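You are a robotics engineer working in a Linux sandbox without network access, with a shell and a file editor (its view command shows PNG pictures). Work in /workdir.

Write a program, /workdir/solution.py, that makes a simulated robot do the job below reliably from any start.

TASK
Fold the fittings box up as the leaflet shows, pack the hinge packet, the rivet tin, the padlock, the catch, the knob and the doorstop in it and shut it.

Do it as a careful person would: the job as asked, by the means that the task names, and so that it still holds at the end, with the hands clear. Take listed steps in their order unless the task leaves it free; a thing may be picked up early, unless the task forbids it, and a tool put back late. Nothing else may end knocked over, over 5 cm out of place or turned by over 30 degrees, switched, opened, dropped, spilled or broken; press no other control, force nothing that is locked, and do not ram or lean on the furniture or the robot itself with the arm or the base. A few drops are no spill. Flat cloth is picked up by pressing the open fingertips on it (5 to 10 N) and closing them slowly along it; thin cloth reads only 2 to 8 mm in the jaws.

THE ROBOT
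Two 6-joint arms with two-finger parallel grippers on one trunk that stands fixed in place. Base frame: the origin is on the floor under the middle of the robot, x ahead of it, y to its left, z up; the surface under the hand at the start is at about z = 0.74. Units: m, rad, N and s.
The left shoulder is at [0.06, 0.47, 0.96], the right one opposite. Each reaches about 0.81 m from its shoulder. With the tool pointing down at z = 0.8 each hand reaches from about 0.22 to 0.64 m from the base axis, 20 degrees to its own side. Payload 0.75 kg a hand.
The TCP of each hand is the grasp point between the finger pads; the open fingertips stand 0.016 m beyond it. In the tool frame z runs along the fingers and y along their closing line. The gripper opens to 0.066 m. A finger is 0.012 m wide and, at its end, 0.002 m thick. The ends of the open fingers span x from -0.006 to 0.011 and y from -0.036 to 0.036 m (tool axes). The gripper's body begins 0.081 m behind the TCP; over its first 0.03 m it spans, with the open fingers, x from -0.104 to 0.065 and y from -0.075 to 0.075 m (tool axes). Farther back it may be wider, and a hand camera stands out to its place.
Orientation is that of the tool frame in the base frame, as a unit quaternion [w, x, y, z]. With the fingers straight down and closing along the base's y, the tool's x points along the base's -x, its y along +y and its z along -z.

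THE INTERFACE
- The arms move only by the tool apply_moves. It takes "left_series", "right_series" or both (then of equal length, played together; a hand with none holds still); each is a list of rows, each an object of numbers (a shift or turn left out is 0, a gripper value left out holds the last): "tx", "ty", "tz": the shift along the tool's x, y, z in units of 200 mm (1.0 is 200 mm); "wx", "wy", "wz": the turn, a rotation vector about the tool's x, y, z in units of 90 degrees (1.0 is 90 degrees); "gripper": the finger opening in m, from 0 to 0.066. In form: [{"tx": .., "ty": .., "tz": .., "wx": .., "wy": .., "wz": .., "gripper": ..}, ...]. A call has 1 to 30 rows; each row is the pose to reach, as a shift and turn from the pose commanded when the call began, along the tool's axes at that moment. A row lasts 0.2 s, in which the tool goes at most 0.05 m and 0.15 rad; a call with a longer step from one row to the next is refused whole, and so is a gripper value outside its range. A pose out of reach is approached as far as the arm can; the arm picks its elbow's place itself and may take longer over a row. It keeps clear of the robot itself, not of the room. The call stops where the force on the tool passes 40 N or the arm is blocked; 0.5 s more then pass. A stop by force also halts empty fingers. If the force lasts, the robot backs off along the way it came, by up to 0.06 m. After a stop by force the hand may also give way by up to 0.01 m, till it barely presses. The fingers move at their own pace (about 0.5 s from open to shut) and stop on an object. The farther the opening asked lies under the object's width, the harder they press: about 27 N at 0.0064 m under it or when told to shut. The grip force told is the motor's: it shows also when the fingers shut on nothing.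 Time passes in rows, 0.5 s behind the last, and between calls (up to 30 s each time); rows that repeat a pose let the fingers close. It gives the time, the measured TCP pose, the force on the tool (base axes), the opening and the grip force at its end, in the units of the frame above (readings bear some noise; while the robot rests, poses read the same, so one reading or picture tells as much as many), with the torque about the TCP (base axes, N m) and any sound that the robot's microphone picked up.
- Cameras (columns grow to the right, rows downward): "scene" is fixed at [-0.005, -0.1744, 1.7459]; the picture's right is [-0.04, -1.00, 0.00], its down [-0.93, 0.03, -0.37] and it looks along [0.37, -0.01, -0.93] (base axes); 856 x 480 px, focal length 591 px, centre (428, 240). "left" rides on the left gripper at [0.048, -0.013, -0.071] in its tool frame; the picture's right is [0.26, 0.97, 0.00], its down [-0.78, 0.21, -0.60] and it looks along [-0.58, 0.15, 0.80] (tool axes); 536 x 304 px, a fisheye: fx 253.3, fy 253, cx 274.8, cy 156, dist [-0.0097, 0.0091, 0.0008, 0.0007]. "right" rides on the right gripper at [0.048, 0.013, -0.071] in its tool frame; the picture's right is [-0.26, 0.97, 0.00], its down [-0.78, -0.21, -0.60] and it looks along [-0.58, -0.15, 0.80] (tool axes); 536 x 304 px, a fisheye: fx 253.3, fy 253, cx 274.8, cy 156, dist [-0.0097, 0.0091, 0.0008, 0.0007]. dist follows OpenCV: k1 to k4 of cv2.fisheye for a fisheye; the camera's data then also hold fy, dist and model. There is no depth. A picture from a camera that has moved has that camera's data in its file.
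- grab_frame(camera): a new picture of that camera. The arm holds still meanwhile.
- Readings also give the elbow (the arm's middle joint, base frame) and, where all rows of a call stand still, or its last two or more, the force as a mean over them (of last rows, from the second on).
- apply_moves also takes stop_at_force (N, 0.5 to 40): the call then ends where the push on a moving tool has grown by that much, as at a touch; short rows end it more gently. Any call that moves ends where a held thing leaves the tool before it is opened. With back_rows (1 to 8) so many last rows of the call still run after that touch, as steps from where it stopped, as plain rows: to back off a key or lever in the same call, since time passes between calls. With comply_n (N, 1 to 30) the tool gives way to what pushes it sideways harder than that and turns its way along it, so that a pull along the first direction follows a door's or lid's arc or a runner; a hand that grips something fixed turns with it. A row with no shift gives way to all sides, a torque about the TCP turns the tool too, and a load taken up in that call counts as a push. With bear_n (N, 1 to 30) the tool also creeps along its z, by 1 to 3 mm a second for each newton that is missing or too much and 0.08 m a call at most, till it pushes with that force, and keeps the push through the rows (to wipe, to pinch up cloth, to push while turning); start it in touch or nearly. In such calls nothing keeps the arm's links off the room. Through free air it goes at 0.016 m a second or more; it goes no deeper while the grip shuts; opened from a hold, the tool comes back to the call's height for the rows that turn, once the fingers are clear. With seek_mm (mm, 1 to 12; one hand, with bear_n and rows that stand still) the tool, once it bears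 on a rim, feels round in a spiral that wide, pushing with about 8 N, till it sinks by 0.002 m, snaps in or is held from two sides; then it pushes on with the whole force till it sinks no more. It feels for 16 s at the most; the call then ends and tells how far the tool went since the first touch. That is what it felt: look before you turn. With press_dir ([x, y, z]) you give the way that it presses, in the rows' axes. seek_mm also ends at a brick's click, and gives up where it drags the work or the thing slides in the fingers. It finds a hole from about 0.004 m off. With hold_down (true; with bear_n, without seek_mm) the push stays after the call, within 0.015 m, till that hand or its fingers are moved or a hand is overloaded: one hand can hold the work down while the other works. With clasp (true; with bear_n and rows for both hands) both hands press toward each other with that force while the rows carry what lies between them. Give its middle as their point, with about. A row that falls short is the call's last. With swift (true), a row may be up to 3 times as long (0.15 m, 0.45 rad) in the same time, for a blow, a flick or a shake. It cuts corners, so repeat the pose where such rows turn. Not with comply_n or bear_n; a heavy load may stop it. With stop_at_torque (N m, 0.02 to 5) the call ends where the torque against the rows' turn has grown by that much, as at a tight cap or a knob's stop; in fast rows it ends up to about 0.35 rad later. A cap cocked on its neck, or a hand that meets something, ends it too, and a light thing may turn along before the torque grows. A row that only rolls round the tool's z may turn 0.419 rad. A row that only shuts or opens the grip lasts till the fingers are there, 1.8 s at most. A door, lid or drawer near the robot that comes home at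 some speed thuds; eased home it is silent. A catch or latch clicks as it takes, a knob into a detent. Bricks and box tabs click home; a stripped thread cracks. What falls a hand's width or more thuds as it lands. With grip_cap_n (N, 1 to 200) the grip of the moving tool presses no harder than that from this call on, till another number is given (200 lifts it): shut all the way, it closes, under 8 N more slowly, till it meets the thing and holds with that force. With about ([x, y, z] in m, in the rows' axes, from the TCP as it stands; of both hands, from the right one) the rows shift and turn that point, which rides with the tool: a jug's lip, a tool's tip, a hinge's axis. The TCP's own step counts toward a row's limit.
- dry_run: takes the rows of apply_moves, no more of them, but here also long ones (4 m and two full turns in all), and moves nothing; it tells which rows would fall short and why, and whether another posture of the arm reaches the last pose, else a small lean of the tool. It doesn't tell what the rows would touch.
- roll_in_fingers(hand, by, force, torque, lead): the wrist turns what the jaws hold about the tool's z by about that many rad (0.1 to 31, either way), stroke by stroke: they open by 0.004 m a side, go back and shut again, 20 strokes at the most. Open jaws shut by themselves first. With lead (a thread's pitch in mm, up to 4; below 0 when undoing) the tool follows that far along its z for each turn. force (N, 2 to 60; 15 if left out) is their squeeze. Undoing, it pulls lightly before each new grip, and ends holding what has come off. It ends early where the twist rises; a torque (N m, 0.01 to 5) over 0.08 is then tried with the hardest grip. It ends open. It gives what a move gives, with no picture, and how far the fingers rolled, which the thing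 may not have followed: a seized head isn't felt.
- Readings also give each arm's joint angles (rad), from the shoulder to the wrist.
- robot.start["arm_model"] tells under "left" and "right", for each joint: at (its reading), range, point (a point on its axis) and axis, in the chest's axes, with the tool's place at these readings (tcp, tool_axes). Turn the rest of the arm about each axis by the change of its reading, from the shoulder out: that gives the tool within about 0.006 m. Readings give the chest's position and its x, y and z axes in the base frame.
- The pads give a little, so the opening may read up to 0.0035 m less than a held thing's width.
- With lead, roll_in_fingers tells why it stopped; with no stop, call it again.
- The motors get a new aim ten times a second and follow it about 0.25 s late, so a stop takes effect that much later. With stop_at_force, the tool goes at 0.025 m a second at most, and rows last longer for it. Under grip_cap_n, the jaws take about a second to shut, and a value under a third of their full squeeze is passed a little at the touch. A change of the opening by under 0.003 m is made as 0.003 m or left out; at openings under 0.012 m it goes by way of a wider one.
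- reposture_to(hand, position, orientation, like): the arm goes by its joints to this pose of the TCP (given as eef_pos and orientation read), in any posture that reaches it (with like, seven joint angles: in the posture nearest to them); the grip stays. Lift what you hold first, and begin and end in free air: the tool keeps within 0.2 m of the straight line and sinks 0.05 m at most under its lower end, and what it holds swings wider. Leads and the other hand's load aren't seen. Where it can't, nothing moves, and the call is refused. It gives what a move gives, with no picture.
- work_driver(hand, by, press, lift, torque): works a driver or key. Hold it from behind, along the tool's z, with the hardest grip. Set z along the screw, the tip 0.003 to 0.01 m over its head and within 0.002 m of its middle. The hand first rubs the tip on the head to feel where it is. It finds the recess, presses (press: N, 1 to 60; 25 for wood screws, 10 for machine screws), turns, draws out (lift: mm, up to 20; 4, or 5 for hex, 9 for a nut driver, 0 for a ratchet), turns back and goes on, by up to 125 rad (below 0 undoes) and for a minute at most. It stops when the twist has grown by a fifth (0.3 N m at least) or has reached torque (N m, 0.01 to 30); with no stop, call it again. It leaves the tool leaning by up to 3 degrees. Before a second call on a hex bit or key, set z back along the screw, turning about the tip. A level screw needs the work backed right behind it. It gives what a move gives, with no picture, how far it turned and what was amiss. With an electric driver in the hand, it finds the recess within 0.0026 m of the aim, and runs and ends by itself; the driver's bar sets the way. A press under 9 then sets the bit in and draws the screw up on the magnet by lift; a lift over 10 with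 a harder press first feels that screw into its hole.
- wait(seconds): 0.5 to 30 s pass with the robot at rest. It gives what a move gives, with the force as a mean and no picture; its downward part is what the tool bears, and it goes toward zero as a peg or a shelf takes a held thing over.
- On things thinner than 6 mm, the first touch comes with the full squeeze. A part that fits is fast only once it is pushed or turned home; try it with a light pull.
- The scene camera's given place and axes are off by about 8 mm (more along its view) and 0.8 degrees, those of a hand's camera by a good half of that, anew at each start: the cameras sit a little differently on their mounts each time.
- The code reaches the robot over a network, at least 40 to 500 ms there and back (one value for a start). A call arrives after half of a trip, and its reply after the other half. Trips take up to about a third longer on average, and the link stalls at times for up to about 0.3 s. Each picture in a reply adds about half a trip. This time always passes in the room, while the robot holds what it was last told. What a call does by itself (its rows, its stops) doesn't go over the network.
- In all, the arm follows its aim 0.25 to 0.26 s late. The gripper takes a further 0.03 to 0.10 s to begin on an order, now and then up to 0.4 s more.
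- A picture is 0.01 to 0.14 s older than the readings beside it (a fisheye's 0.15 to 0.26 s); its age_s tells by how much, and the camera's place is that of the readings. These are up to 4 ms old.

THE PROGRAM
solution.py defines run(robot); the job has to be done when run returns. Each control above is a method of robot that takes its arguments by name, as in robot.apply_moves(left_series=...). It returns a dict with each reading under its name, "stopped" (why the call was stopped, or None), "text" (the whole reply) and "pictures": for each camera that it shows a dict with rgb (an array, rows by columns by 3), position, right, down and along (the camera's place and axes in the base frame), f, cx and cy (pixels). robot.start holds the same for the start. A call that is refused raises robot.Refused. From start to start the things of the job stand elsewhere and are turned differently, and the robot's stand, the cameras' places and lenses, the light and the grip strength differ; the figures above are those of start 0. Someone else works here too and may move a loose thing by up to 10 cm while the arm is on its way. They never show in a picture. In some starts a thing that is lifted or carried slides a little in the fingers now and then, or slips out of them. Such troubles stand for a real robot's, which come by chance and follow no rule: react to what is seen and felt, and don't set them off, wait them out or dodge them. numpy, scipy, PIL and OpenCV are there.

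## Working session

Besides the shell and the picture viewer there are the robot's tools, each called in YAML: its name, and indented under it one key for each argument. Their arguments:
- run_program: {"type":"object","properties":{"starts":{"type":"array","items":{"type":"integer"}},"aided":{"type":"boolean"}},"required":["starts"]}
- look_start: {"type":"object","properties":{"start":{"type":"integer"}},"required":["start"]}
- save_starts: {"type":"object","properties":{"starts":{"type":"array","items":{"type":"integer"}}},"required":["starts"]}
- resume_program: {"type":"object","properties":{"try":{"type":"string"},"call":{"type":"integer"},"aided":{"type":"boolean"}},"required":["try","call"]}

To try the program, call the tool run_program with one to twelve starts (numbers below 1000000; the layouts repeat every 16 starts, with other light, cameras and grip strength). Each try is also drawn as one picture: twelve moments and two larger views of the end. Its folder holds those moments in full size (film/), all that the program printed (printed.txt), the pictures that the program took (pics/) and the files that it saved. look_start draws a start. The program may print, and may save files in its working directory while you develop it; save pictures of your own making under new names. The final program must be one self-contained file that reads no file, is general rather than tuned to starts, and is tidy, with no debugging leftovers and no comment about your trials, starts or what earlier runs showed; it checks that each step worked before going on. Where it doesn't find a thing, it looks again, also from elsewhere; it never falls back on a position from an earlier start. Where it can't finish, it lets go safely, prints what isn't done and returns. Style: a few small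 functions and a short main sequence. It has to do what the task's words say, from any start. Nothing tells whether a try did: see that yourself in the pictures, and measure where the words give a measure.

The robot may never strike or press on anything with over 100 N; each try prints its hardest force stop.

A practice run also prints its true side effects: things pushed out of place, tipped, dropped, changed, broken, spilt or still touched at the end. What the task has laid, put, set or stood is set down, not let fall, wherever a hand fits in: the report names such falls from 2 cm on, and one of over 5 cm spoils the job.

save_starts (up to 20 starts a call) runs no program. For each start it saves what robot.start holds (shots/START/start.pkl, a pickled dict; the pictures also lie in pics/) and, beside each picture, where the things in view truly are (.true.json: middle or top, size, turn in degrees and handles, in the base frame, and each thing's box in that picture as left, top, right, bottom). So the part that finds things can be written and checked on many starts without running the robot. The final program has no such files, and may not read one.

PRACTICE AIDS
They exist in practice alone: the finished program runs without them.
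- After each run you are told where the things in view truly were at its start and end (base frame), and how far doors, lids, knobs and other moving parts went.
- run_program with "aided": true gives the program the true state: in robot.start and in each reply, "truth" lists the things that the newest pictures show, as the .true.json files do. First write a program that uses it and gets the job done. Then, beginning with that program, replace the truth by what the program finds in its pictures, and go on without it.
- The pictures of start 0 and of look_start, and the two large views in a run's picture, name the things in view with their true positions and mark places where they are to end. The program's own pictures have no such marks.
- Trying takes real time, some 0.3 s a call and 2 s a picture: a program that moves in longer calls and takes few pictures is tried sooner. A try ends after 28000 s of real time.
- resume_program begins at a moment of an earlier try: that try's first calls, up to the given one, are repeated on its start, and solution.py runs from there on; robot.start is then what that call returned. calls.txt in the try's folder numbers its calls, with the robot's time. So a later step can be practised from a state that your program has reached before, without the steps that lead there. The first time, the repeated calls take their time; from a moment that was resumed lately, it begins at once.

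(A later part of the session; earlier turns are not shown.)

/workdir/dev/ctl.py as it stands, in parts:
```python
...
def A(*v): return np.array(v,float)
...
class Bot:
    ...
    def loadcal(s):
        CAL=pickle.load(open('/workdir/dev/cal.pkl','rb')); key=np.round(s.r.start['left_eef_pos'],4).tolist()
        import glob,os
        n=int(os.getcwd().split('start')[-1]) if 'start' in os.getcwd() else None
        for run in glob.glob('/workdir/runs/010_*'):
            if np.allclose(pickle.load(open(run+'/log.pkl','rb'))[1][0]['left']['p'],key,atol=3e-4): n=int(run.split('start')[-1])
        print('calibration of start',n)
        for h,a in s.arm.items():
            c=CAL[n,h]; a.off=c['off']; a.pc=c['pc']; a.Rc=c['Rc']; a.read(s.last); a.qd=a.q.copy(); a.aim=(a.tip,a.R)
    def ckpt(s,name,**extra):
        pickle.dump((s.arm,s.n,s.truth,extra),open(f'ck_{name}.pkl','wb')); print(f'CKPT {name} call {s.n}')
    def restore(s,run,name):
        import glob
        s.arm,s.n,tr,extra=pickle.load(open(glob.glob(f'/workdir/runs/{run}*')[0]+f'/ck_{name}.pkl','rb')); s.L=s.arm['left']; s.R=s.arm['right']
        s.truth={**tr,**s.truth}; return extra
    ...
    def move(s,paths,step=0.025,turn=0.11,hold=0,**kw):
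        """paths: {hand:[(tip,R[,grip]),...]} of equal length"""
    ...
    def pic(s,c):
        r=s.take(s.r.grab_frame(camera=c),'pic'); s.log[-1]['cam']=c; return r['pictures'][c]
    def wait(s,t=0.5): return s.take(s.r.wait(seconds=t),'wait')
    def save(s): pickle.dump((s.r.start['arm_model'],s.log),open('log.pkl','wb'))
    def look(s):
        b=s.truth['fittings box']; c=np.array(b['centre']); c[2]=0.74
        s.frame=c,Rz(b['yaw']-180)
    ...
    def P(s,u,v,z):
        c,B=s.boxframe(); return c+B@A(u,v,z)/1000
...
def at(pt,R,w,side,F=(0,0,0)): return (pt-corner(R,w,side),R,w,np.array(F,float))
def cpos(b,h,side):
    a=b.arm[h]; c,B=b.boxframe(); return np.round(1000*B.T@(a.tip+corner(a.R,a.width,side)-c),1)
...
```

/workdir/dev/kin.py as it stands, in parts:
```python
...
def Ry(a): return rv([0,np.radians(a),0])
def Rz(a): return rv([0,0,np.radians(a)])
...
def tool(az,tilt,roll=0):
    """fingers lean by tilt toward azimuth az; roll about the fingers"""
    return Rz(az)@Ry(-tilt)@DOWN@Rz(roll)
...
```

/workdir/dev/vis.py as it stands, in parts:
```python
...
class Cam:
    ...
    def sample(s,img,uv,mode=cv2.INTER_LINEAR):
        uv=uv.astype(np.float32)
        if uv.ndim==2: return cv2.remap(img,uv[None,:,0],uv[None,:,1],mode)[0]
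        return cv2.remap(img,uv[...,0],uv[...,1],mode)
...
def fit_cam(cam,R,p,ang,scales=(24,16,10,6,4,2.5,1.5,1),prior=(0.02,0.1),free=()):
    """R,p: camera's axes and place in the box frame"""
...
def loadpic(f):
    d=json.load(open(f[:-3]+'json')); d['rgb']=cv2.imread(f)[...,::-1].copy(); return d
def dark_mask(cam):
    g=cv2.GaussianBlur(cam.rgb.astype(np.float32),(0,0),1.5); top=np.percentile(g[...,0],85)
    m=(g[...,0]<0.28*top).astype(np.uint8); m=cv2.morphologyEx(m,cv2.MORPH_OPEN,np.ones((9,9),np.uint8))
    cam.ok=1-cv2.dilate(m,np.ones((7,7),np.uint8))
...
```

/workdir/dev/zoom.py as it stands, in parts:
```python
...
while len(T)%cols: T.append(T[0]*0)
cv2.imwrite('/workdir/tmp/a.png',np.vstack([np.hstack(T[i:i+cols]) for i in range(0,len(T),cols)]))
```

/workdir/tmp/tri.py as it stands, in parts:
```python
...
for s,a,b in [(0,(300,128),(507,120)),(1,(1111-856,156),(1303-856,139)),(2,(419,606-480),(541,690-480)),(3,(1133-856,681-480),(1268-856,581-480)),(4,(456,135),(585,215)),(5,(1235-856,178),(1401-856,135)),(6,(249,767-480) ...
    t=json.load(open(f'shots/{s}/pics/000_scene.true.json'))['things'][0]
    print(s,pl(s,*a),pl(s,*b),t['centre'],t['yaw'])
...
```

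run_program:
  starts: [3]
  aided: true

```text
start 3: the program ran to its end; ended at 56 s after 22 calls; force stops 0; side effects: order box is still touched; picture: runs/021_start3/film.png
truly, at the start (base frame, m): fittings box middle [0.431, 0.046, 0.741], turned 175.0 degrees; hinge packet middle [0.342, -0.304, 0.75], turned -164.0 degrees; fittings box inside top [0.431, 0.045, 0.743], turned 175.0 degrees; rivet tin middle [0.45, -0.361, 0.75], turned 37.0 degrees; padlock middle [0.686, -0.288, 0.748], turned 63.0 degrees; catch middle [0.304, 0.286, 0.748], turned -53.0 degrees; knob middle [0.542, 0.375, 0.752], turned 35.0 degrees; doorstop middle [0.468, 0.294, 0.751], turned -63.0 degrees; fittings box right front ear middle [0.318, 0.157, 0.741], turned to -0.0 degrees (shut 90.0, open 0.0); fittings box inner wall middle [0.445, 0.203, 0.741], turned to -0.0 degrees (shut 90.0, open 0.0); fittings box wall top middle [0.442, 0.174, 0.741], turned to -0.0 degrees (shut 90.0, open 0.0); fittings box front wall middle [0.44, 0.146, 0.741], turned to -0.0 degrees (shut 90.0, open 0.0); fittings box right lid wing middle [0.302, -0.14, 0.741], turned to 0.0 degrees (shut 90.0, open 0.0); fittings box lid middle [0.413, -0.147, 0.741], turned to 0.0 degrees (shut 90.0, open 0.0); fittings box right back ear middle [0.3, -0.041, 0.741], turned to 0.0 degrees (shut 90.0, open 0.0); fittings box right side middle [0.309, 0.058, 0.741], turned to 0.0 degrees (shut 90.0, open 0.0)
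truly, at the end (base frame, m): fittings box middle [0.432, 0.04, 0.741], turned 175.0 degrees; hinge packet middle [0.342, -0.304, 0.75], turned -164.0 degrees; fittings box inside top [0.432, 0.039, 0.743], turned 175.0 degrees; rivet tin middle [0.45, -0.361, 0.75], turned 37.0 degrees; padlock middle [0.686, -0.288, 0.748], turned 63.0 degrees; catch middle [0.304, 0.286, 0.748], turned -53.0 degrees; knob middle [0.542, 0.375, 0.752], turned 35.0 degrees; doorstop middle [0.468, 0.294, 0.751], turned -63.0 degrees; fittings box right side middle [0.312, 0.052, 0.749], turned to 17.2 degrees (shut 90.0, open 0.0); fittings box left side middle [0.554, 0.029, 0.742], turned to 0.2 degrees (shut 90.0, open 0.0); fittings box back wall middle [0.423, -0.059, 0.741], turned to 0.1 degrees (shut 90.0, open 0.0); fittings box right front ear middle [0.321, 0.151, 0.749], turned to 0.2 degrees (shut 90.0, open 0.0); fittings box front wall middle [0.441, 0.14, 0.742], turned to 0.2 degrees (shut 90.0, open 0.0); fittings box left back ear middle [0.544, -0.07, 0.742], turned to 0.4 degrees (shut 90.0, open 0.0); fittings box left front ear middle [0.563, 0.128, 0.742], turned to 0.2 degrees (shut 90.0, open 0.0); fittings box right back ear middle [0.302, -0.047, 0.749], turned to 0.0 degrees (shut 90.0, open 0.0)
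truly, parts that move: fittings box right front ear turns from 90 (shut) to 0 (open) degrees: -0 at the start, -0 to 0.2 on the way, 0.2 at the end; fittings box inner wall turns from 90 (shut) to 0 (open) degrees: -0 at the start, -0 to -0 on the way, -0 at the end; fittings box wall top turns from 90 (shut) to 0 (open) degrees: -0 at the start, -0 to -0 on the way, -0 at the end; fittings box front wall turns from 90 (shut) to 0 (open) degrees: -0 at the start, -0 to 0.2 on the way, 0.2 at the end; fittings box right lid wing turns from 90 (shut) to 0 (open) degrees: 0 at the start, 0 to 0 on the way, 0 at the end; fittings box lid turns from 90 (shut) to 0 (open) degrees: 0 at the start, 0 to 0 on the way, 0 at the end; fittings box right back ear turns from 90 (shut) to 0 (open) degrees: 0 at the start, 0 to 0.1 on the way, 0 at the end; fittings box right side turns from 90 (shut) to 0 (open) degrees: 0 at the start, 0 to 17.2 on the way, 17.2 at the end
calibration of start 3
held       t=11 box 430,45,0 175/0 | l [-135  364  235] e[-2  0 -5] r [46 -2  3] e[-4 -1 -3] 
[16.2 17.7 19.8]
hover    [-152.7   15.6    1.7] [-4.8  5.6  5.2] [ 6.7  9.7 23.2] rs=0 rfe=0 box 430,44,175/0
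down     [-152.    14.7    0.4] [-4.6  4.5  6.1] [ 7.9  9.6 21.9] rs=0 rfe=0 box 430,44,175/0
in       [-146.8   14.4    0.5] [-20.7  10.4   6.9] [ 9.8  5.7 20.8] rs=0 rfe=0 box 431,41,175/0
75       [-100.6   20.1   49.1] [-0.3 -0.7 -6.4] [ 4.4  0.6 24.9] rs=17 rfe=0 box 432,40,175/0
off      [-119.9   14.5   60.1] [ 6.7 -8.2 -7.9] [-7.  -7.3 24.2] rs=17 rfe=0 box 432,40,175/0
under    [-132.9   17.4   25.9] [-6.   6.4  4.3] [-5.9 -5.  22.2] rs=17 rfe=0 box 432,40,175/0
90       [-87.1  19.2  43.4] [-8.4  7.1  2.4] [-5.5 -5.6 22.5] rs=17 rfe=0 box 432,40,175/0
90       [-85.7  18.5  43.5] [-2.4  2.5  1.4] [-3.8 -3.4 23.2] rs=17 rfe=0 box 432,40,175/0
off      [-122.4   15.4   33.6] [ 7.7 -8.5 -6.3] [-3.3 -3.5 21.9] rs=17 rfe=0 box 432,40,175/0
107      [-72.2  21.6  41.6] [-8.5  6.9  4. ] [-3.4 -2.3 22.5] rs=17 rfe=0 box 432,40,175/0
off      [-111.6   15.1   39.8] [ 8.8 -9.4 -6.9] [-3.7 -3.1 23.1] rs=17 rfe=0 box 432,40,175/0
off      [-112.2   15.7   41.2] [ 4.5 -4.2 -6.1] [-1.6 -2.2 21.6] rs=17 rfe=0 box 432,40,175/0
CKPT b call 22
```

```bash
cd /workdir && cat > dev/tops.py <<'EOF'
import sys,glob,pickle; sys.path.insert(0,'/workdir/dev')
from vis import *
T=[]
for n in range(16):
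    f=f'/workdir/shots/{n}/pics/000_scene.png'; cam=Cam(loadpic(f)); tr=json.load(open(f[:-3]+'true.json'))
    tr=tr if isinstance(tr,list) else tr['things']
    b=[t for t in tr if t['name']=='fittings box'][0]; c=np.array(b['centre']); c[2]=0.7415; B=Rz(b['yaw']-180)
    dark_mask(cam); R,p,a,info=fit_cam(cam,B.T@cam.R,B.T@(cam.pos-c),{},scales=(10,6,4,2.5,1.5,1),prior=(0.008,0.014)); R=B@R; p=B@p+c
    k=0.0025; y,x=np.meshgrid(np.arange(0.55,-0.58,-k),np.arange(0.76,0.12,-k)); X=np.stack([x,y,x*0+0.74],-1)
    im=cam.sample(cam.rgb,cam.px((X-p)@R),cv2.INTER_CUBIC)[...,::-1]; im=(255*(im/255.)**0.75).astype(np.uint8).copy()
    px=lambda x,y:(int((0.55-y)/k),int((0.76-x)/k))
    for g in np.arange(0.2,0.75,0.1): cv2.line(im,px(g,0.55),px(g,0.52),(0,255,255)); cv2.line(im,px(g,0.01),px(g,-0.01),(0,255,255))
    for t in tr:
        if t['name'] in('hinge packet','rivet tin','padlock','catch','knob','doorstop'): cv2.circle(im,px(*t['centre'][:2]),10,(255,0,255))
    cv2.putText(im,str(n),(3,18),0,0.7,(0,255,255),2); T.append(im)
cv2.imwrite('/workdir/tmp/a.png',np.vstack([np.hstack(T[i:i+4]) for i in range(0,16,4)]))
EOF
python3 dev/tops.py
```

```text
(no output)
```

View /workdir/tmp/a.png

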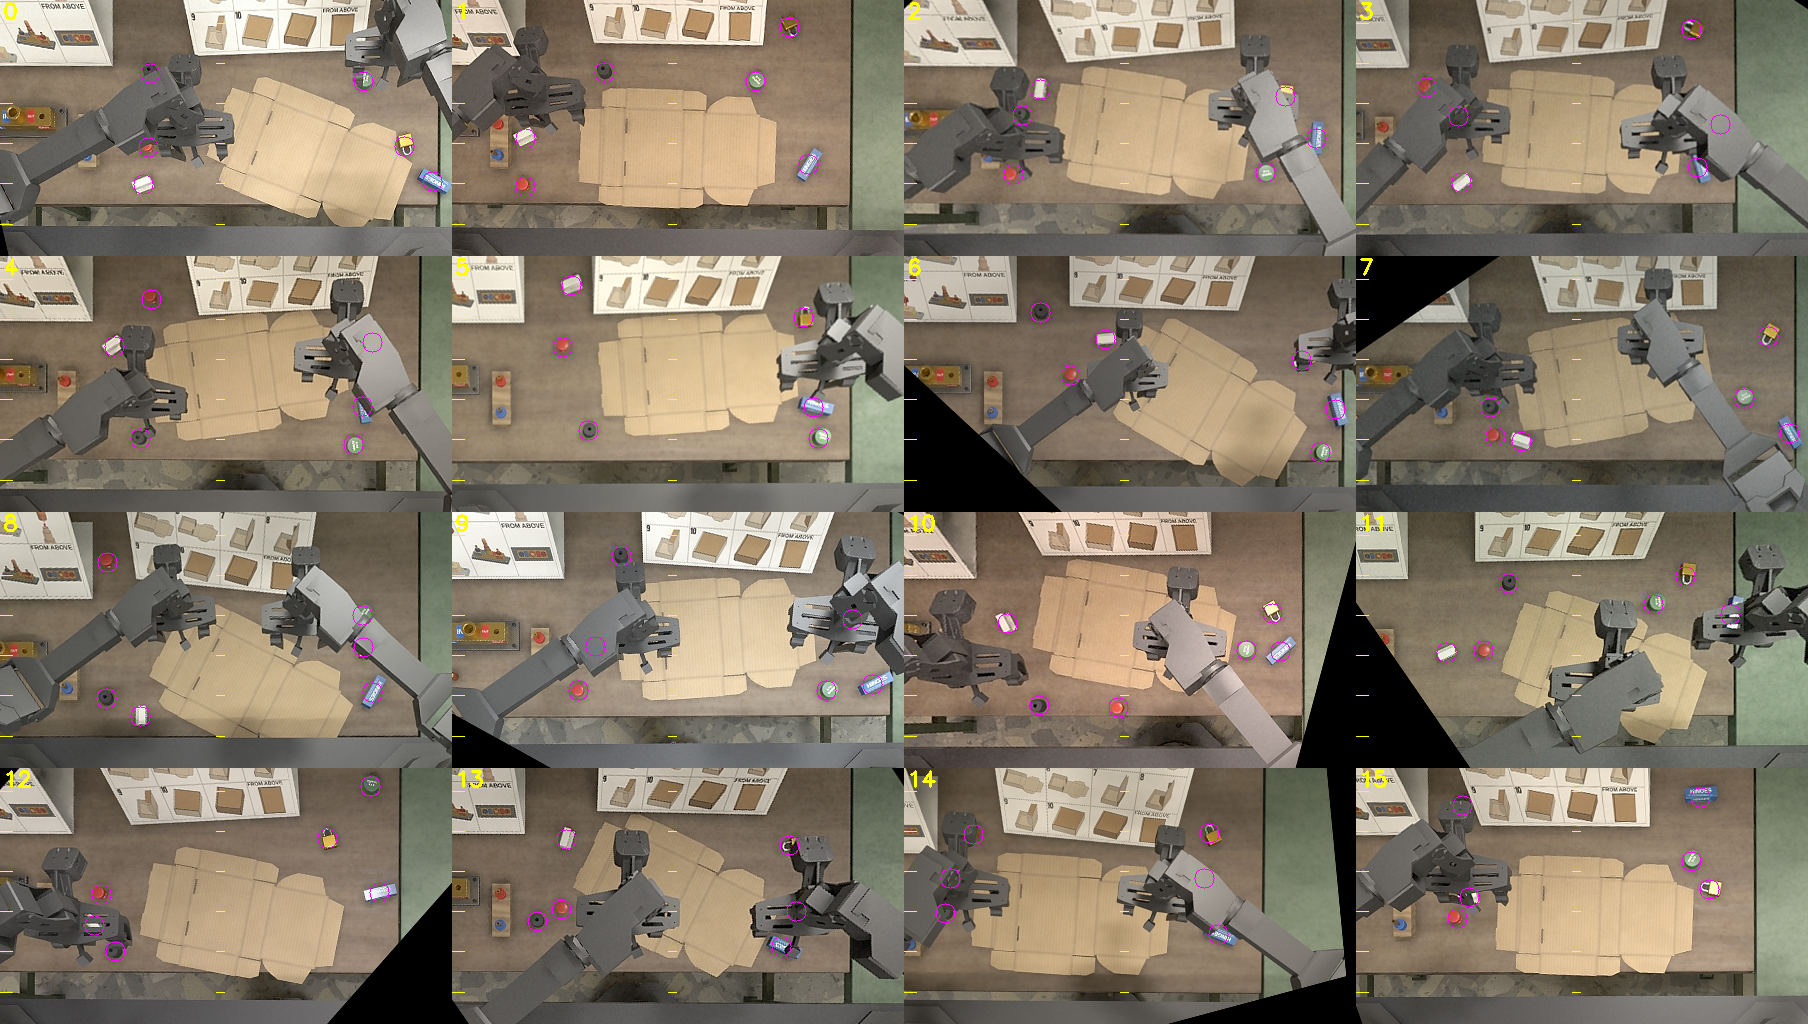

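```bash
cd /workdir && cat > solution.py <<'EOF'
import sys; sys.path.insert(0,'/workdir/dev')
from ctl import *
def run(robot):
    b=Bot(robot); b.restore('021','b'); b.look(); B=b.frame[1]; phi=15
    R=B@Ry(-phi)@tool(-90,30,0); side=-np.sign(R[0,1]); V=15
    def st(tag): print(f'{tag!s:8s}',cpos(b,'left',side),b.L.F,b.R.F,tr(b,'right side','right front ear'))
    def arc(th,f,t,w=0.066,r=51.4,n=1.5,d=8):
        c,s=np.cos(np.radians(th)),np.sin(np.radians(th)); a=np.radians(max(th,86-phi))
        return at(b.P(-96.4-r*c-n*s+d*np.cos(a),V,1.5+r*s-n*c-d*np.sin(a)),R,w,side,B@(A(c,0,-s)*f+A(s,0,c)*t))
    b.move({'left':[arc(40,0,0,r=70),arc(17,0,0,r=60),arc(17,0,0)]},step=0.015); st('under'); b.pic('left')
    b.move({'left':[arc(17,4,0)]+[arc(th,f,4) for th,f in((35,4),(50,3),(65,1),(80,0),(90,0))]},step=0.012); st(90); b.wait(1); st(90)
    b.move({'left':[arc(55,0,0)]}); st('off')
    b.move({'left':[arc(th,0,4) for th in(70,80,90)]},step=0.012); st(90); b.wait(20); st(90)
    b.move({'left':[arc(55,0,0)]}); st('off'); b.wait(10); st('off')
    b.move({'left':[arc(th,0,4) for th in(70,80,90,100,107)]},step=0.012); st(107); b.pic('scene')
    b.move({'left':[arc(70,0,0)]}); st('off'); b.wait(10); st('off')
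    b.ckpt('b')
    b.save()
EOF
```

```text
(no output)
```

resume_program:
  try: "021_start3"
  call: 22
  aided: true

```text
start 3: the program ran to its end; ended at 111 s after 13 calls; force stops 0; side effects: order box is still touched; order box right side is still touched; picture: runs/022_start3/film.png
truly, at the start (base frame, m): fittings box middle [0.431, 0.046, 0.741], turned 175.0 degrees; hinge packet middle [0.342, -0.304, 0.75], turned -164.0 degrees; fittings box inside top [0.431, 0.045, 0.743], turned 175.0 degrees; rivet tin middle [0.45, -0.361, 0.75], turned 37.0 degrees; padlock middle [0.686, -0.288, 0.748], turned 63.0 degrees; catch middle [0.304, 0.286, 0.748], turned -53.0 degrees; knob middle [0.542, 0.375, 0.752], turned 35.0 degrees; doorstop middle [0.468, 0.294, 0.751], turned -63.0 degrees; fittings box right front ear middle [0.318, 0.157, 0.741], turned to -0.0 degrees (shut 90.0, open 0.0); fittings box inner wall middle [0.445, 0.203, 0.741], turned to -0.0 degrees (shut 90.0, open 0.0); fittings box wall top middle [0.442, 0.174, 0.741], turned to -0.0 degrees (shut 90.0, open 0.0); fittings box front wall middle [0.44, 0.146, 0.741], turned to -0.0 degrees (shut 90.0, open 0.0); fittings box right lid wing middle [0.302, -0.14, 0.741], turned to 0.0 degrees (shut 90.0, open 0.0); fittings box lid middle [0.413, -0.147, 0.741], turned to 0.0 degrees (shut 90.0, open 0.0); fittings box right back ear middle [0.3, -0.041, 0.741], turned to 0.0 degrees (shut 90.0, open 0.0); fittings box right side middle [0.309, 0.058, 0.741], turned to 0.0 degrees (shut 90.0, open 0.0)
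truly, at the end (base frame, m): fittings box middle [0.433, 0.04, 0.741], turned 175.0 degrees; hinge packet middle [0.342, -0.304, 0.75], turned -164.0 degrees; fittings box inside top [0.433, 0.039, 0.743], turned 175.0 degrees; rivet tin middle [0.45, -0.361, 0.75], turned 37.0 degrees; padlock middle [0.686, -0.288, 0.748], turned 63.0 degrees; knob middle [0.542, 0.375, 0.752], turned 35.0 degrees; doorstop middle [0.468, 0.294, 0.751], turned -63.0 degrees; fittings box right side middle [0.328, 0.05, 0.765], turned to 69.0 degrees (shut 90.0, open 0.0); fittings box left side middle [0.555, 0.029, 0.742], turned to 0.2 degrees (shut 90.0, open 0.0); fittings box right front ear middle [0.337, 0.15, 0.765], turned to 0.1 degrees (shut 90.0, open 0.0); fittings box back wall middle [0.423, -0.059, 0.741], turned to 0.1 degrees (shut 90.0, open 0.0); fittings box front wall middle [0.442, 0.14, 0.742], turned to 0.2 degrees (shut 90.0, open 0.0); fittings box left back ear middle [0.545, -0.07, 0.742], turned to 0.4 degrees (shut 90.0, open 0.0); fittings box right back ear middle [0.318, -0.048, 0.765], turned to 0.0 degrees (shut 90.0, open 0.0); fittings box left front ear middle [0.564, 0.128, 0.742], turned to 0.2 degrees (shut 90.0, open 0.0); fittings box wall top middle [0.445, 0.169, 0.742], turned to -0.0 degrees (shut 90.0, open 0.0)
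truly, parts that move: fittings box right front ear turns from 90 (shut) to 0 (open) degrees: -0 at the start, -0 to 0.2 on the way, 0.1 at the end; fittings box inner wall turns from 90 (shut) to 0 (open) degrees: -0 at the start, -0 to -0 on the way, -0 at the end; fittings box wall top turns from 90 (shut) to 0 (open) degrees: -0 at the start, -0 to -0 on the way, -0 at the end; fittings box front wall turns from 90 (shut) to 0 (open) degrees: -0 at the start, -0 to 0.2 on the way, 0.2 at the end; fittings box right lid wing turns from 90 (shut) to 0 (open) degrees: 0 at the start, 0 to 0 on the way, 0 at the end; fittings box lid turns from 90 (shut) to 0 (open) degrees: 0 at the start, 0 to 0 on the way, 0 at the end; fittings box right back ear turns from 90 (shut) to 0 (open) degrees: 0 at the start, 0 to 0.1 on the way, 0 at the end; fittings box right side turns from 90 (shut) to 0 (open) degrees: 0 at the start, 0 to 112.4 on the way, 69 at the end
under    [-144.8   15.9    7.8] [-5.9  6.   3.7] [-2.3 -2.1 21.7] rs=17 rfe=0 box 432,40,175/0
90       [-94.1  15.7  44.5] [-10.6   6.7   2.3] [-1.2 -0.9 21.6] rs=96 rfe=0 box 432,40,175/0
90       [-93.3  15.8  44.3] [-10.3   6.6   1.7] [ 0.3  1.1 21.5] rs=96 rfe=0 box 432,40,175/0
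off      [-125.4   16.1   35.1] [ 7.  -8.5 -7.5] [-0.2 -0.3 20.7] rs=55 rfe=0 box 432,40,175/0
90       [-90.   16.6  46.7] [-10.2   7.3   4.2] [-0.9  0.9 19.5] rs=100 rfe=0 box 432,40,175/0
90       [-87.4  16.9  46.4] [-4.7  2.2  2.4] [-1.1 -0.5 20.2] rs=103 rfe=0 box 433,40,175/0
off      [-125.6   15.8   36. ] [ 7.1 -8.8 -7.1] [-1.2 -0.8 21.5] rs=60 rfe=0 box 433,40,175/0
off      [-126.1   16.2   37.1] [ 4.1 -5.3 -4.6] [-1.4 -0.1 20.5] rs=60 rfe=0 box 433,40,175/0
107      [-80.   16.4  44.2] [-10.1   6.9   4.1] [-1.8 -0.1 20. ] rs=112 rfe=0 box 433,40,175/0
off      [-114.2   14.8   41.4] [ 8.9 -8.4 -7.3] [-0.2 -0.3 20.6] rs=69 rfe=0 box 433,40,175/0
off      [-115.    15.6   42.7] [ 3.9 -4.7 -4.7] [-0.9 -0.7 20.6] rs=69 rfe=0 box 433,40,175/0
CKPT b call 35
```

```bash
cd /workdir; ls; ls dev; wc -l dev/*.py; cat solution.py
```

```text
dev
pics
runs
shots
solution.py
start0
tmp
__pycache__
an10.py
an10b.py
an10c.py
cal.pkl
ctl.py
fric.py
kin.py
mos.py
rect.py
stiff.py
tops.py
vis.py
zoom.py
   21 dev/an10.py
   32 dev/an10b.py
   40 dev/an10c.py
  160 dev/ctl.py
   26 dev/fric.py
   44 dev/kin.py
   24 dev/mos.py
   16 dev/rect.py
   16 dev/stiff.py
   16 dev/tops.py
  129 dev/vis.py
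   15 dev/zoom.py
  539 total
import sys; sys.path.insert(0,'/workdir/dev')
from ctl import *
def run(robot):
    b=Bot(robot); b.restore('021','b'); b.look(); B=b.frame[1]; phi=15
    R=B@Ry(-phi)@tool(-90,30,0); side=-np.sign(R[0,1]); V=15
    def st(tag): print(f'{tag!s:8s}',cpos(b,'left',side),b.L.F,b.R.F,tr(b,'right side','right front ear'))
    def arc(th,f,t,w=0.066,r=51.4,n=1.5,d=8):
        c,s=np.cos(np.radians(th)),np.sin(np.radians(th)); a=np.radians(max(th,86-phi))
        return at(b.P(-96.4-r*c-n*s+d*np.cos(a),V,1.5+r*s-n*c-d*np.sin(a)),R,w,side,B@(A(c,0,-s)*f+A(s,0,c)*t))
    b.move({'left':[arc(40,0,0,r=70),arc(17,0,0,r=60),arc(17,0,0)]},step=0.015); st('under'); b.pic('left')
    b.move({'left':[arc(17,4,0)]+[arc(th,f,4) for th,f in((35,4),(50,3),(65,1),(80,0),(90,0))]},step=0.012); st(90); b.wait(1); st(90)
    b.move({'left':[arc(55,0,0)]}); st('off')
    b.move({'left':[arc(th,0,4) for th in(70,80,90)]},step=0.012); st(90); b.wait(20); st(90)
    b.move({'left':[arc(55,0,0)]}); st('off'); b.wait(10); st('off')
    b.move({'left':[arc(th,0,4) for th in(70,80,90,100,107)]},step=0.012); st(107); b.pic('scene')
    b.move({'left':[arc(70,0,0)]}); st('off'); b.wait(10); st('off')
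    b.ckpt('b')
    b.save()
```

```bash
cd /workdir; cat dev/kin.py dev/ctl.py
```

```text
import numpy as np, json, time
from scipy.spatial.transform import Rotation as Rot
import cv2
np.set_printoptions(suppress=True,linewidth=200)
def q2R(q): return Rot.from_quat([q[1],q[2],q[3],q[0]]).as_matrix()
def R2q(R):
    q=Rot.from_matrix(R).as_quat(); return [float(q[3]),float(q[0]),float(q[1]),float(q[2])]
def rv(v): return cv2.Rodrigues(np.asarray(v,float))[0]
def logR(R): return Rot.from_matrix(R).as_rotvec()
DOWN=np.diag([-1.,1,-1])
def Rx(a): return rv([np.radians(a),0,0])
def Ry(a): return rv([0,np.radians(a),0])
def Rz(a): return rv([0,0,np.radians(a)])
J=[0,1,3,4,5,6]
def tool(az,tilt,roll=0):
    """fingers lean by tilt toward azimuth az; roll about the fingers"""
    return Rz(az)@Ry(-tilt)@DOWN@Rz(roll)
UPPER,FORE,HAND,BEND=0.30594,0.3,0.1997,0.1974
LIM=np.array([[-3.054,3.054],[-1.815,1.221],[0.035,3.106],[-3.054,3.054],[-1.832,2.199],[-3.054,3.054]])
def rot(i,a):
    c,s=np.cos(a),np.sin(a); R=np.eye(3); j,k=(i+1)%3,(i+2)%3; R[j,j]=R[k,k]=c; R[k,j]=s; R[j,k]=-s; return R
CT=np.array([[0,0,1.],[0,1,0],[-1,0,0]])
class Kin:
    def __init__(s,name):
        s.M=np.diag([1,-1. if name=='left' else 1,1]); s.S=s.M@np.array([0.06,-0.47,0.96])
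    def fk(s,q,full=False):
        Z=rot(2,q[0]); e=Z@rot(1,q[1]+BEND)[:,2]*UPPER; F=Z@rot(1,q[1]+q[2]-np.pi/2); w=e+F[:,0]*FORE
        F4=F@rot(0,q[3]); R=F4@rot(1,q[4])@rot(0,q[5])@CT; p=w+R[:,2]*HAND; M=s.M
        if not full: return s.S+M@p,M@R@M
        ax=np.array([[0,0,1],Z[:,1],Z[:,1],F[:,0],F4[:,1],R[:,2]]); pt=np.array([0*e,0*e,e,w,w,w])
        Jm=np.vstack([M@np.cross(ax,p-pt).T,np.linalg.det(M)*M@ax.T])
        return s.S+M@p,M@R@M,Jm,s.S+pt@M
    def ik(s,p,R,near=None):
        R=s.M@R@s.M; w=s.M@(p-s.S)-R[:,2]*HAND; d=np.linalg.norm(w); err=max(0,d-(UPPER+FORE-0.002)); d-=err
        q1=np.arctan2(w[1],w[0]); a=np.arctan2(np.hypot(w[0],w[1]),w[2])-np.arccos((UPPER**2+d*d-FORE**2)/(2*UPPER*d))
        q2=a-BEND; q3=np.pi-np.arccos((UPPER**2+FORE**2-d*d)/(2*UPPER*FORE))+BEND
        L=(rot(2,q1)@rot(1,q2+q3-np.pi/2)).T@R@CT.T
        q=np.array([q1,q2,q3,np.arctan2(L[1,0],-L[2,0]),np.arccos(np.clip(L[0,0],-1,1)),np.arctan2(L[0,1],L[0,2])])
        if near is not None:
            alt=q*[1,1,1,1,-1,1]+[0,0,0,np.pi,0,np.pi]; best=[]
            for c in(q,alt):
                c=near+(c-near+np.pi)%(2*np.pi)-np.pi; best.append((np.abs(c-near).sum(),c))
            q=min(best,key=lambda t:t[0])[1]
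        return q,err+max(0,(LIM[:,0]-q).max(),(q-LIM[:,1]).max())
from kin import *
import pickle
TIP=np.array([0.0035,0,0.0175])
FRIC=np.array([3,14,8,4,4,4])*1e-3
STIFF=np.array([73,230,250,15,37,12.])
def A(*v): return np.array(v,float)
class Arm:
    def __init__(s,name,start):
        s.name=name; s.kin=Kin(name); s.off=np.zeros(6)
        s.read(start); s.cmd=(s.p.copy(),s.R.copy()); s.qd=s.q.copy(); s.qc=s.q.copy(); s.dir=np.zeros(6); s.bias=np.zeros(6); s.grip=s.width
        s.aim=(s.tip,s.R); s.push=np.zeros(3); s.load=np.zeros(6)
    def read(s,r):
        s.qr=np.array(r[s.name+'_joint angles'])[J]; s.pr=np.array(r[s.name+'_eef_pos']); s.Rr=q2R(r[s.name+'_orientation'])
        s.q=s.qr+s.off; s.p,s.R=s.kin.fk(s.q); s.p=s.p+s.pr-s.kin.fk(s.qr)[0]
        s.width=r[s.name+'_grip_width']; s.tip=s.p+s.R@TIP; s.F=np.array(r[s.name+'_wrist_force'])
    def sync(s):
        s.cmd=(s.pr.copy(),s.Rr.copy()); s.qd=s.q.copy(); s.aim=(s.tip,s.R); s.push=np.zeros(3); s.load=np.zeros(6)
    def sag(s,q):
        p,R,Jm,P=s.kin.fk(q,True)
        return -Jm[2]*A(0,0.034,0.021,0,0,0)
    def step(s,tip,R,F=None):
        q,e=s.kin.ik(tip-R@TIP,R,s.qd)
        if e>1e-3: print('IK FAIL',s.name,np.round(tip,3),round(e,4),np.round(q,2))
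        return s.stepq(q,F)
    def stepq(s,q,F=None):
        if F is not None: s.push=F
        p,R,Jm,_=s.kin.fk(q,True); load=Jm.T@np.r_[s.push,np.cross(R@TIP,s.push)]/STIFF
        s.dir=np.clip(s.dir+(q-s.qd+load-s.load)/0.003,-1,1); s.qd=q; s.load=load
        s.qc=q-s.off-s.sag(q)+FRIC*s.dir+s.bias+load
        return s.kin.fk(s.qc)
class Bot:
    def __init__(s,robot):
        s.r=robot; s.last=robot.start; s.log=[]; s.truth={}; s.n=-1
        s.arm={h:Arm(h,robot.start) for h in('left','right')}; s.L=s.arm['left']; s.R=s.arm['right']; s.take(robot.start,'start')
    def loadcal(s):
        CAL=pickle.load(open('/workdir/dev/cal.pkl','rb')); key=np.round(s.r.start['left_eef_pos'],4).tolist()
        import glob,os
        n=int(os.getcwd().split('start')[-1]) if 'start' in os.getcwd() else None
        for run in glob.glob('/workdir/runs/010_*'):
            if np.allclose(pickle.load(open(run+'/log.pkl','rb'))[1][0]['left']['p'],key,atol=3e-4): n=int(run.split('start')[-1])
        print('calibration of start',n)
        for h,a in s.arm.items():
            c=CAL[n,h]; a.off=c['off']; a.pc=c['pc']; a.Rc=c['Rc']; a.read(s.last); a.qd=a.q.copy(); a.aim=(a.tip,a.R)
    def ckpt(s,name,**extra):
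        pickle.dump((s.arm,s.n,s.truth,extra),open(f'ck_{name}.pkl','wb')); print(f'CKPT {name} call {s.n}')
    def restore(s,run,name):
        import glob
        s.arm,s.n,tr,extra=pickle.load(open(glob.glob(f'/workdir/runs/{run}*')[0]+f'/ck_{name}.pkl','rb')); s.L=s.arm['left']; s.R=s.arm['right']
        s.truth={**tr,**s.truth}; return extra
    def take(s,r,tag):
        s.n+=1
        if 'time_s' in r:
            s.last=r
            for a in s.arm.values(): a.read(r)
        for t in r.get('truth',[]): s.truth[t['name'].replace('fittings box ','')]=t
        s.log.append(dict(tag=tag,t=s.last['time_s'],truth=dict(s.truth),**{h:dict(q=a.q,qd=a.qd,qc=a.qc,dir=a.dir,p=a.p,R=a.R,F=a.F,M=s.last[h+'_moment'],w=a.width) for h,a in s.arm.items()}))
        for l in r['text'].split('\n'):
            if not l.startswith(('left_','right_','chest','time_s','left joints','right joints','taken')): print('   !!',l[:300])
        return r
    def rep(s,h,tip,R,like=None):
        a=s.arm[h]; tip=np.array(tip,float); R0=R; q,e=a.kin.ik(tip-R@TIP,R); p,R=a.kin.fk(q-a.off)
        if like is None: like=q-a.off
        kw={} if like is None else dict(like=[float(x) for x in np.insert(like,2,0)])
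        s.take(s.r.reposture_to(hand=h,position=list(map(float,p)),orientation=R2q(R),**kw),'rep')
        a.cmd=(p,R); a.qd=a.q.copy(); a.aim=(tip,R0); a.bias=np.zeros(6); a.dir=np.zeros(6)
    def move(s,paths,step=0.025,turn=0.11,hold=0,**kw):
        """paths: {hand:[(tip,R[,grip]),...]} of equal length"""
        n=max(len(p) for p in paths.values()); seq={h:[] for h in paths}
        for k in range(n):
            m=1; seg={}
            for h,path in paths.items():
                a=s.arm[h]; w=path[min(k,len(path)-1)]; p0,R0=a.aim
                seg[h]=(p0,R0,np.array(w[0],float)-p0,logR(R0.T@w[1]),a.push,np.array(w[3],float) if len(w)>3 else np.zeros(3))
                m=max(m,int(np.ceil(np.linalg.norm(seg[h][2])/step)),int(np.ceil(np.linalg.norm(seg[h][3])/turn)),int(np.ceil(np.linalg.norm(seg[h][5]-a.push)/6)))
                a.aim=(np.array(w[0],float),w[1])
                if len(w)>2: a.grip=w[2]
            for h,(p0,R0,d,w,F0,F1) in seg.items():
                for i in range(1,m+1): seq[h].append(s.arm[h].step(p0+d*i/m,R0@rv(w*i/m),F0+(F1-F0)*i/m)+(s.arm[h].grip,))
        for h in seq: seq[h]+=seq[h][-1:]*hold
        return s.play(seq,**kw)
    def movej(s,goals,hold=0):
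        Q={}; n=1
        for h,w in goals.items():
            a=s.arm[h]; q,e=a.kin.ik(np.array(w[0])-w[1]@TIP,w[1]); assert e<1e-4,(h,q,e)
            Q[h]=(a.qd,q-a.qd); a.aim=(np.array(w[0],float),w[1])
            if len(w)>2: a.grip=w[2]
            P=[a.kin.fk(a.qd+(q-a.qd)*t) for t in np.linspace(0,1,13)]
            n=max([n]+[int(np.ceil(12*max(np.linalg.norm(x[0]-y[0])/0.03,np.linalg.norm(logR(x[1].T@y[1]))/0.11))) for x,y in zip(P,P[1:])]+[int(np.abs(q-a.qd).max()/0.2)])
        return s.play({h:[s.arm[h].stepq(q0+d*min(1,i/n))+(s.arm[h].grip,) for i in range(1,n+1+hold)] for h,(q0,d) in Q.items()})
    def play(s,seq,tag='move',**kw):
        n=len(next(iter(seq.values())))
        for k in range(0,n,30):
            args={}
            for h,poses in seq.items():
                p0,R0=s.arm[h].cmd; rows=[]
                for p,R,g in poses[k:k+30]:
                    v=np.r_[R0.T@(p-p0)/0.2,logR(R0.T@R)/(np.pi/2),g]
                    rows.append(dict(zip(('tx','ty','tz','wx','wy','wz','gripper'),map(float,v))))
                args[h+'_series']=rows; s.arm[h].cmd=(p,R)
            r=s.take(s.r.apply_moves(**args,**kw),tag)
            if 'now the measured one' in r['text']:
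                for h in seq: s.arm[h].sync()
                if 'stop_at_force' in kw: return r
            if r['stopped'] or 'out of reach' in r['text']: s.save(); raise RuntimeError('stopped')
        return r
    def settle(s,hands,tol=0.001,n=3):
        for i in range(n):
            seq={}
            for h in hands:
                a=s.arm[h]; e=a.qd-a.q
                if np.linalg.norm(a.tip-a.aim[0])<tol: continue
                d=np.where(abs(e)>0.0015,np.sign(e),a.dir)
                a.bias=a.bias+np.where(abs(e)>0.0015,e*np.where(d*a.dir>0.5,1,0.5),0); a.dir=d
                seq[h]=[a.step(*a.aim)+(a.grip,)]
            if not seq: break
            s.play(seq,tag='settle')
    def touch(s,h,d=A(0,0,-1),far=0.02,dz=0.002):
        a=s.arm[h]; 
        for i in range(int(far/dz)):
            s.move({h:[(a.aim[0]+d*dz,a.aim[1])]},step=dz/2+1e-6)
            lag=(a.aim[0]-a.tip)@d
            if i==0: lag0=lag; F0=-a.F@d
            if lag-lag0>0.0015 and -a.F@d-F0>5: return
    def pic(s,c):
        r=s.take(s.r.grab_frame(camera=c),'pic'); s.log[-1]['cam']=c; return r['pictures'][c]
    def wait(s,t=0.5): return s.take(s.r.wait(seconds=t),'wait')
    def save(s): pickle.dump((s.r.start['arm_model'],s.log),open('log.pkl','wb'))
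    def look(s):
        b=s.truth['fittings box']; c=np.array(b['centre']); c[2]=0.74
        s.frame=c,Rz(b['yaw']-180)
    def boxframe(s): return s.frame
    def show(s,tag,names=(),hands=('left','right')):
        c,B=s.boxframe(); b=s.truth['fittings box']
        o=f"{tag:10s} t={s.last['time_s']:.0f} box {b['centre'][0]*1000:.0f},{b['centre'][1]*1000:.0f},{b['centre'][2]*1000-741:.0f} {b['yaw']:.0f}/{b['tilt']} |"
        for h in hands:
            a=s.arm[h]; o+=f" {h[0]} {np.round(1000*B.T@(a.tip-c)).astype(int)} e{np.round(1000*B.T@(a.tip-a.aim[0])).astype(int)}"
        print(o,' '.join(f"{''.join(w[0] for w in n.split())}={s.truth[n]['now']:.0f}" for n in names if n in s.truth))
    def P(s,u,v,z):
        c,B=s.boxframe(); return c+B@A(u,v,z)/1000
    def O(s,az,tilt,roll=0): return s.boxframe()[1]@tool(az,tilt,roll)
    def fing(s,pt,R,w,side=None):
        """pose that puts one finger's tip (the lower one if side is None) at pt"""
        if side is None: side=-np.sign(R[2,1])
        return (pt-R[:,1]*side*(w/2+0.0005),R,w)
    def fpos(s,h,side=None):
        a=s.arm[h]; c,B=s.boxframe()
        if side is None: side=-np.sign(a.R[2,1])
        return np.round(1000*B.T@(a.tip+a.R[:,1]*side*(a.width/2+0.0005)-c),1)
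    def shift(s,h,u,v,z,**kw):
        a=s.arm[h]; return s.move({h:[(a.aim[0]+s.boxframe()[1]@A(u,v,z)/1000,a.aim[1])]},**kw)
PARK={'left':(A(0.33,0.42,0.98),tool(-20,5)),'right':(A(0.33,-0.42,0.98),tool(20,5))}
def corner(R,w,side):
    """lowest corner of a finger's tip, from the middle of the tips"""
    return R@A(-0.0045*np.sign(R[2,0]),side*w/2,0)
def at(pt,R,w,side,F=(0,0,0)): return (pt-corner(R,w,side),R,w,np.array(F,float))
def cpos(b,h,side):
    a=b.arm[h]; c,B=b.boxframe(); return np.round(1000*B.T@(a.tip+corner(a.R,a.width,side)-c),1)
def tr(b,*names):
    t=b.truth['fittings box']
    return ' '.join(f"{''.join(w[0] for w in n.split())}={b.truth[n]['now']:.0f}" for n in names if n in b.truth)+f" box {t['centre'][0]*1000:.0f},{t['centre'][1]*1000:.0f},{t['yaw']:.0f}/{t['tilt']}"
```

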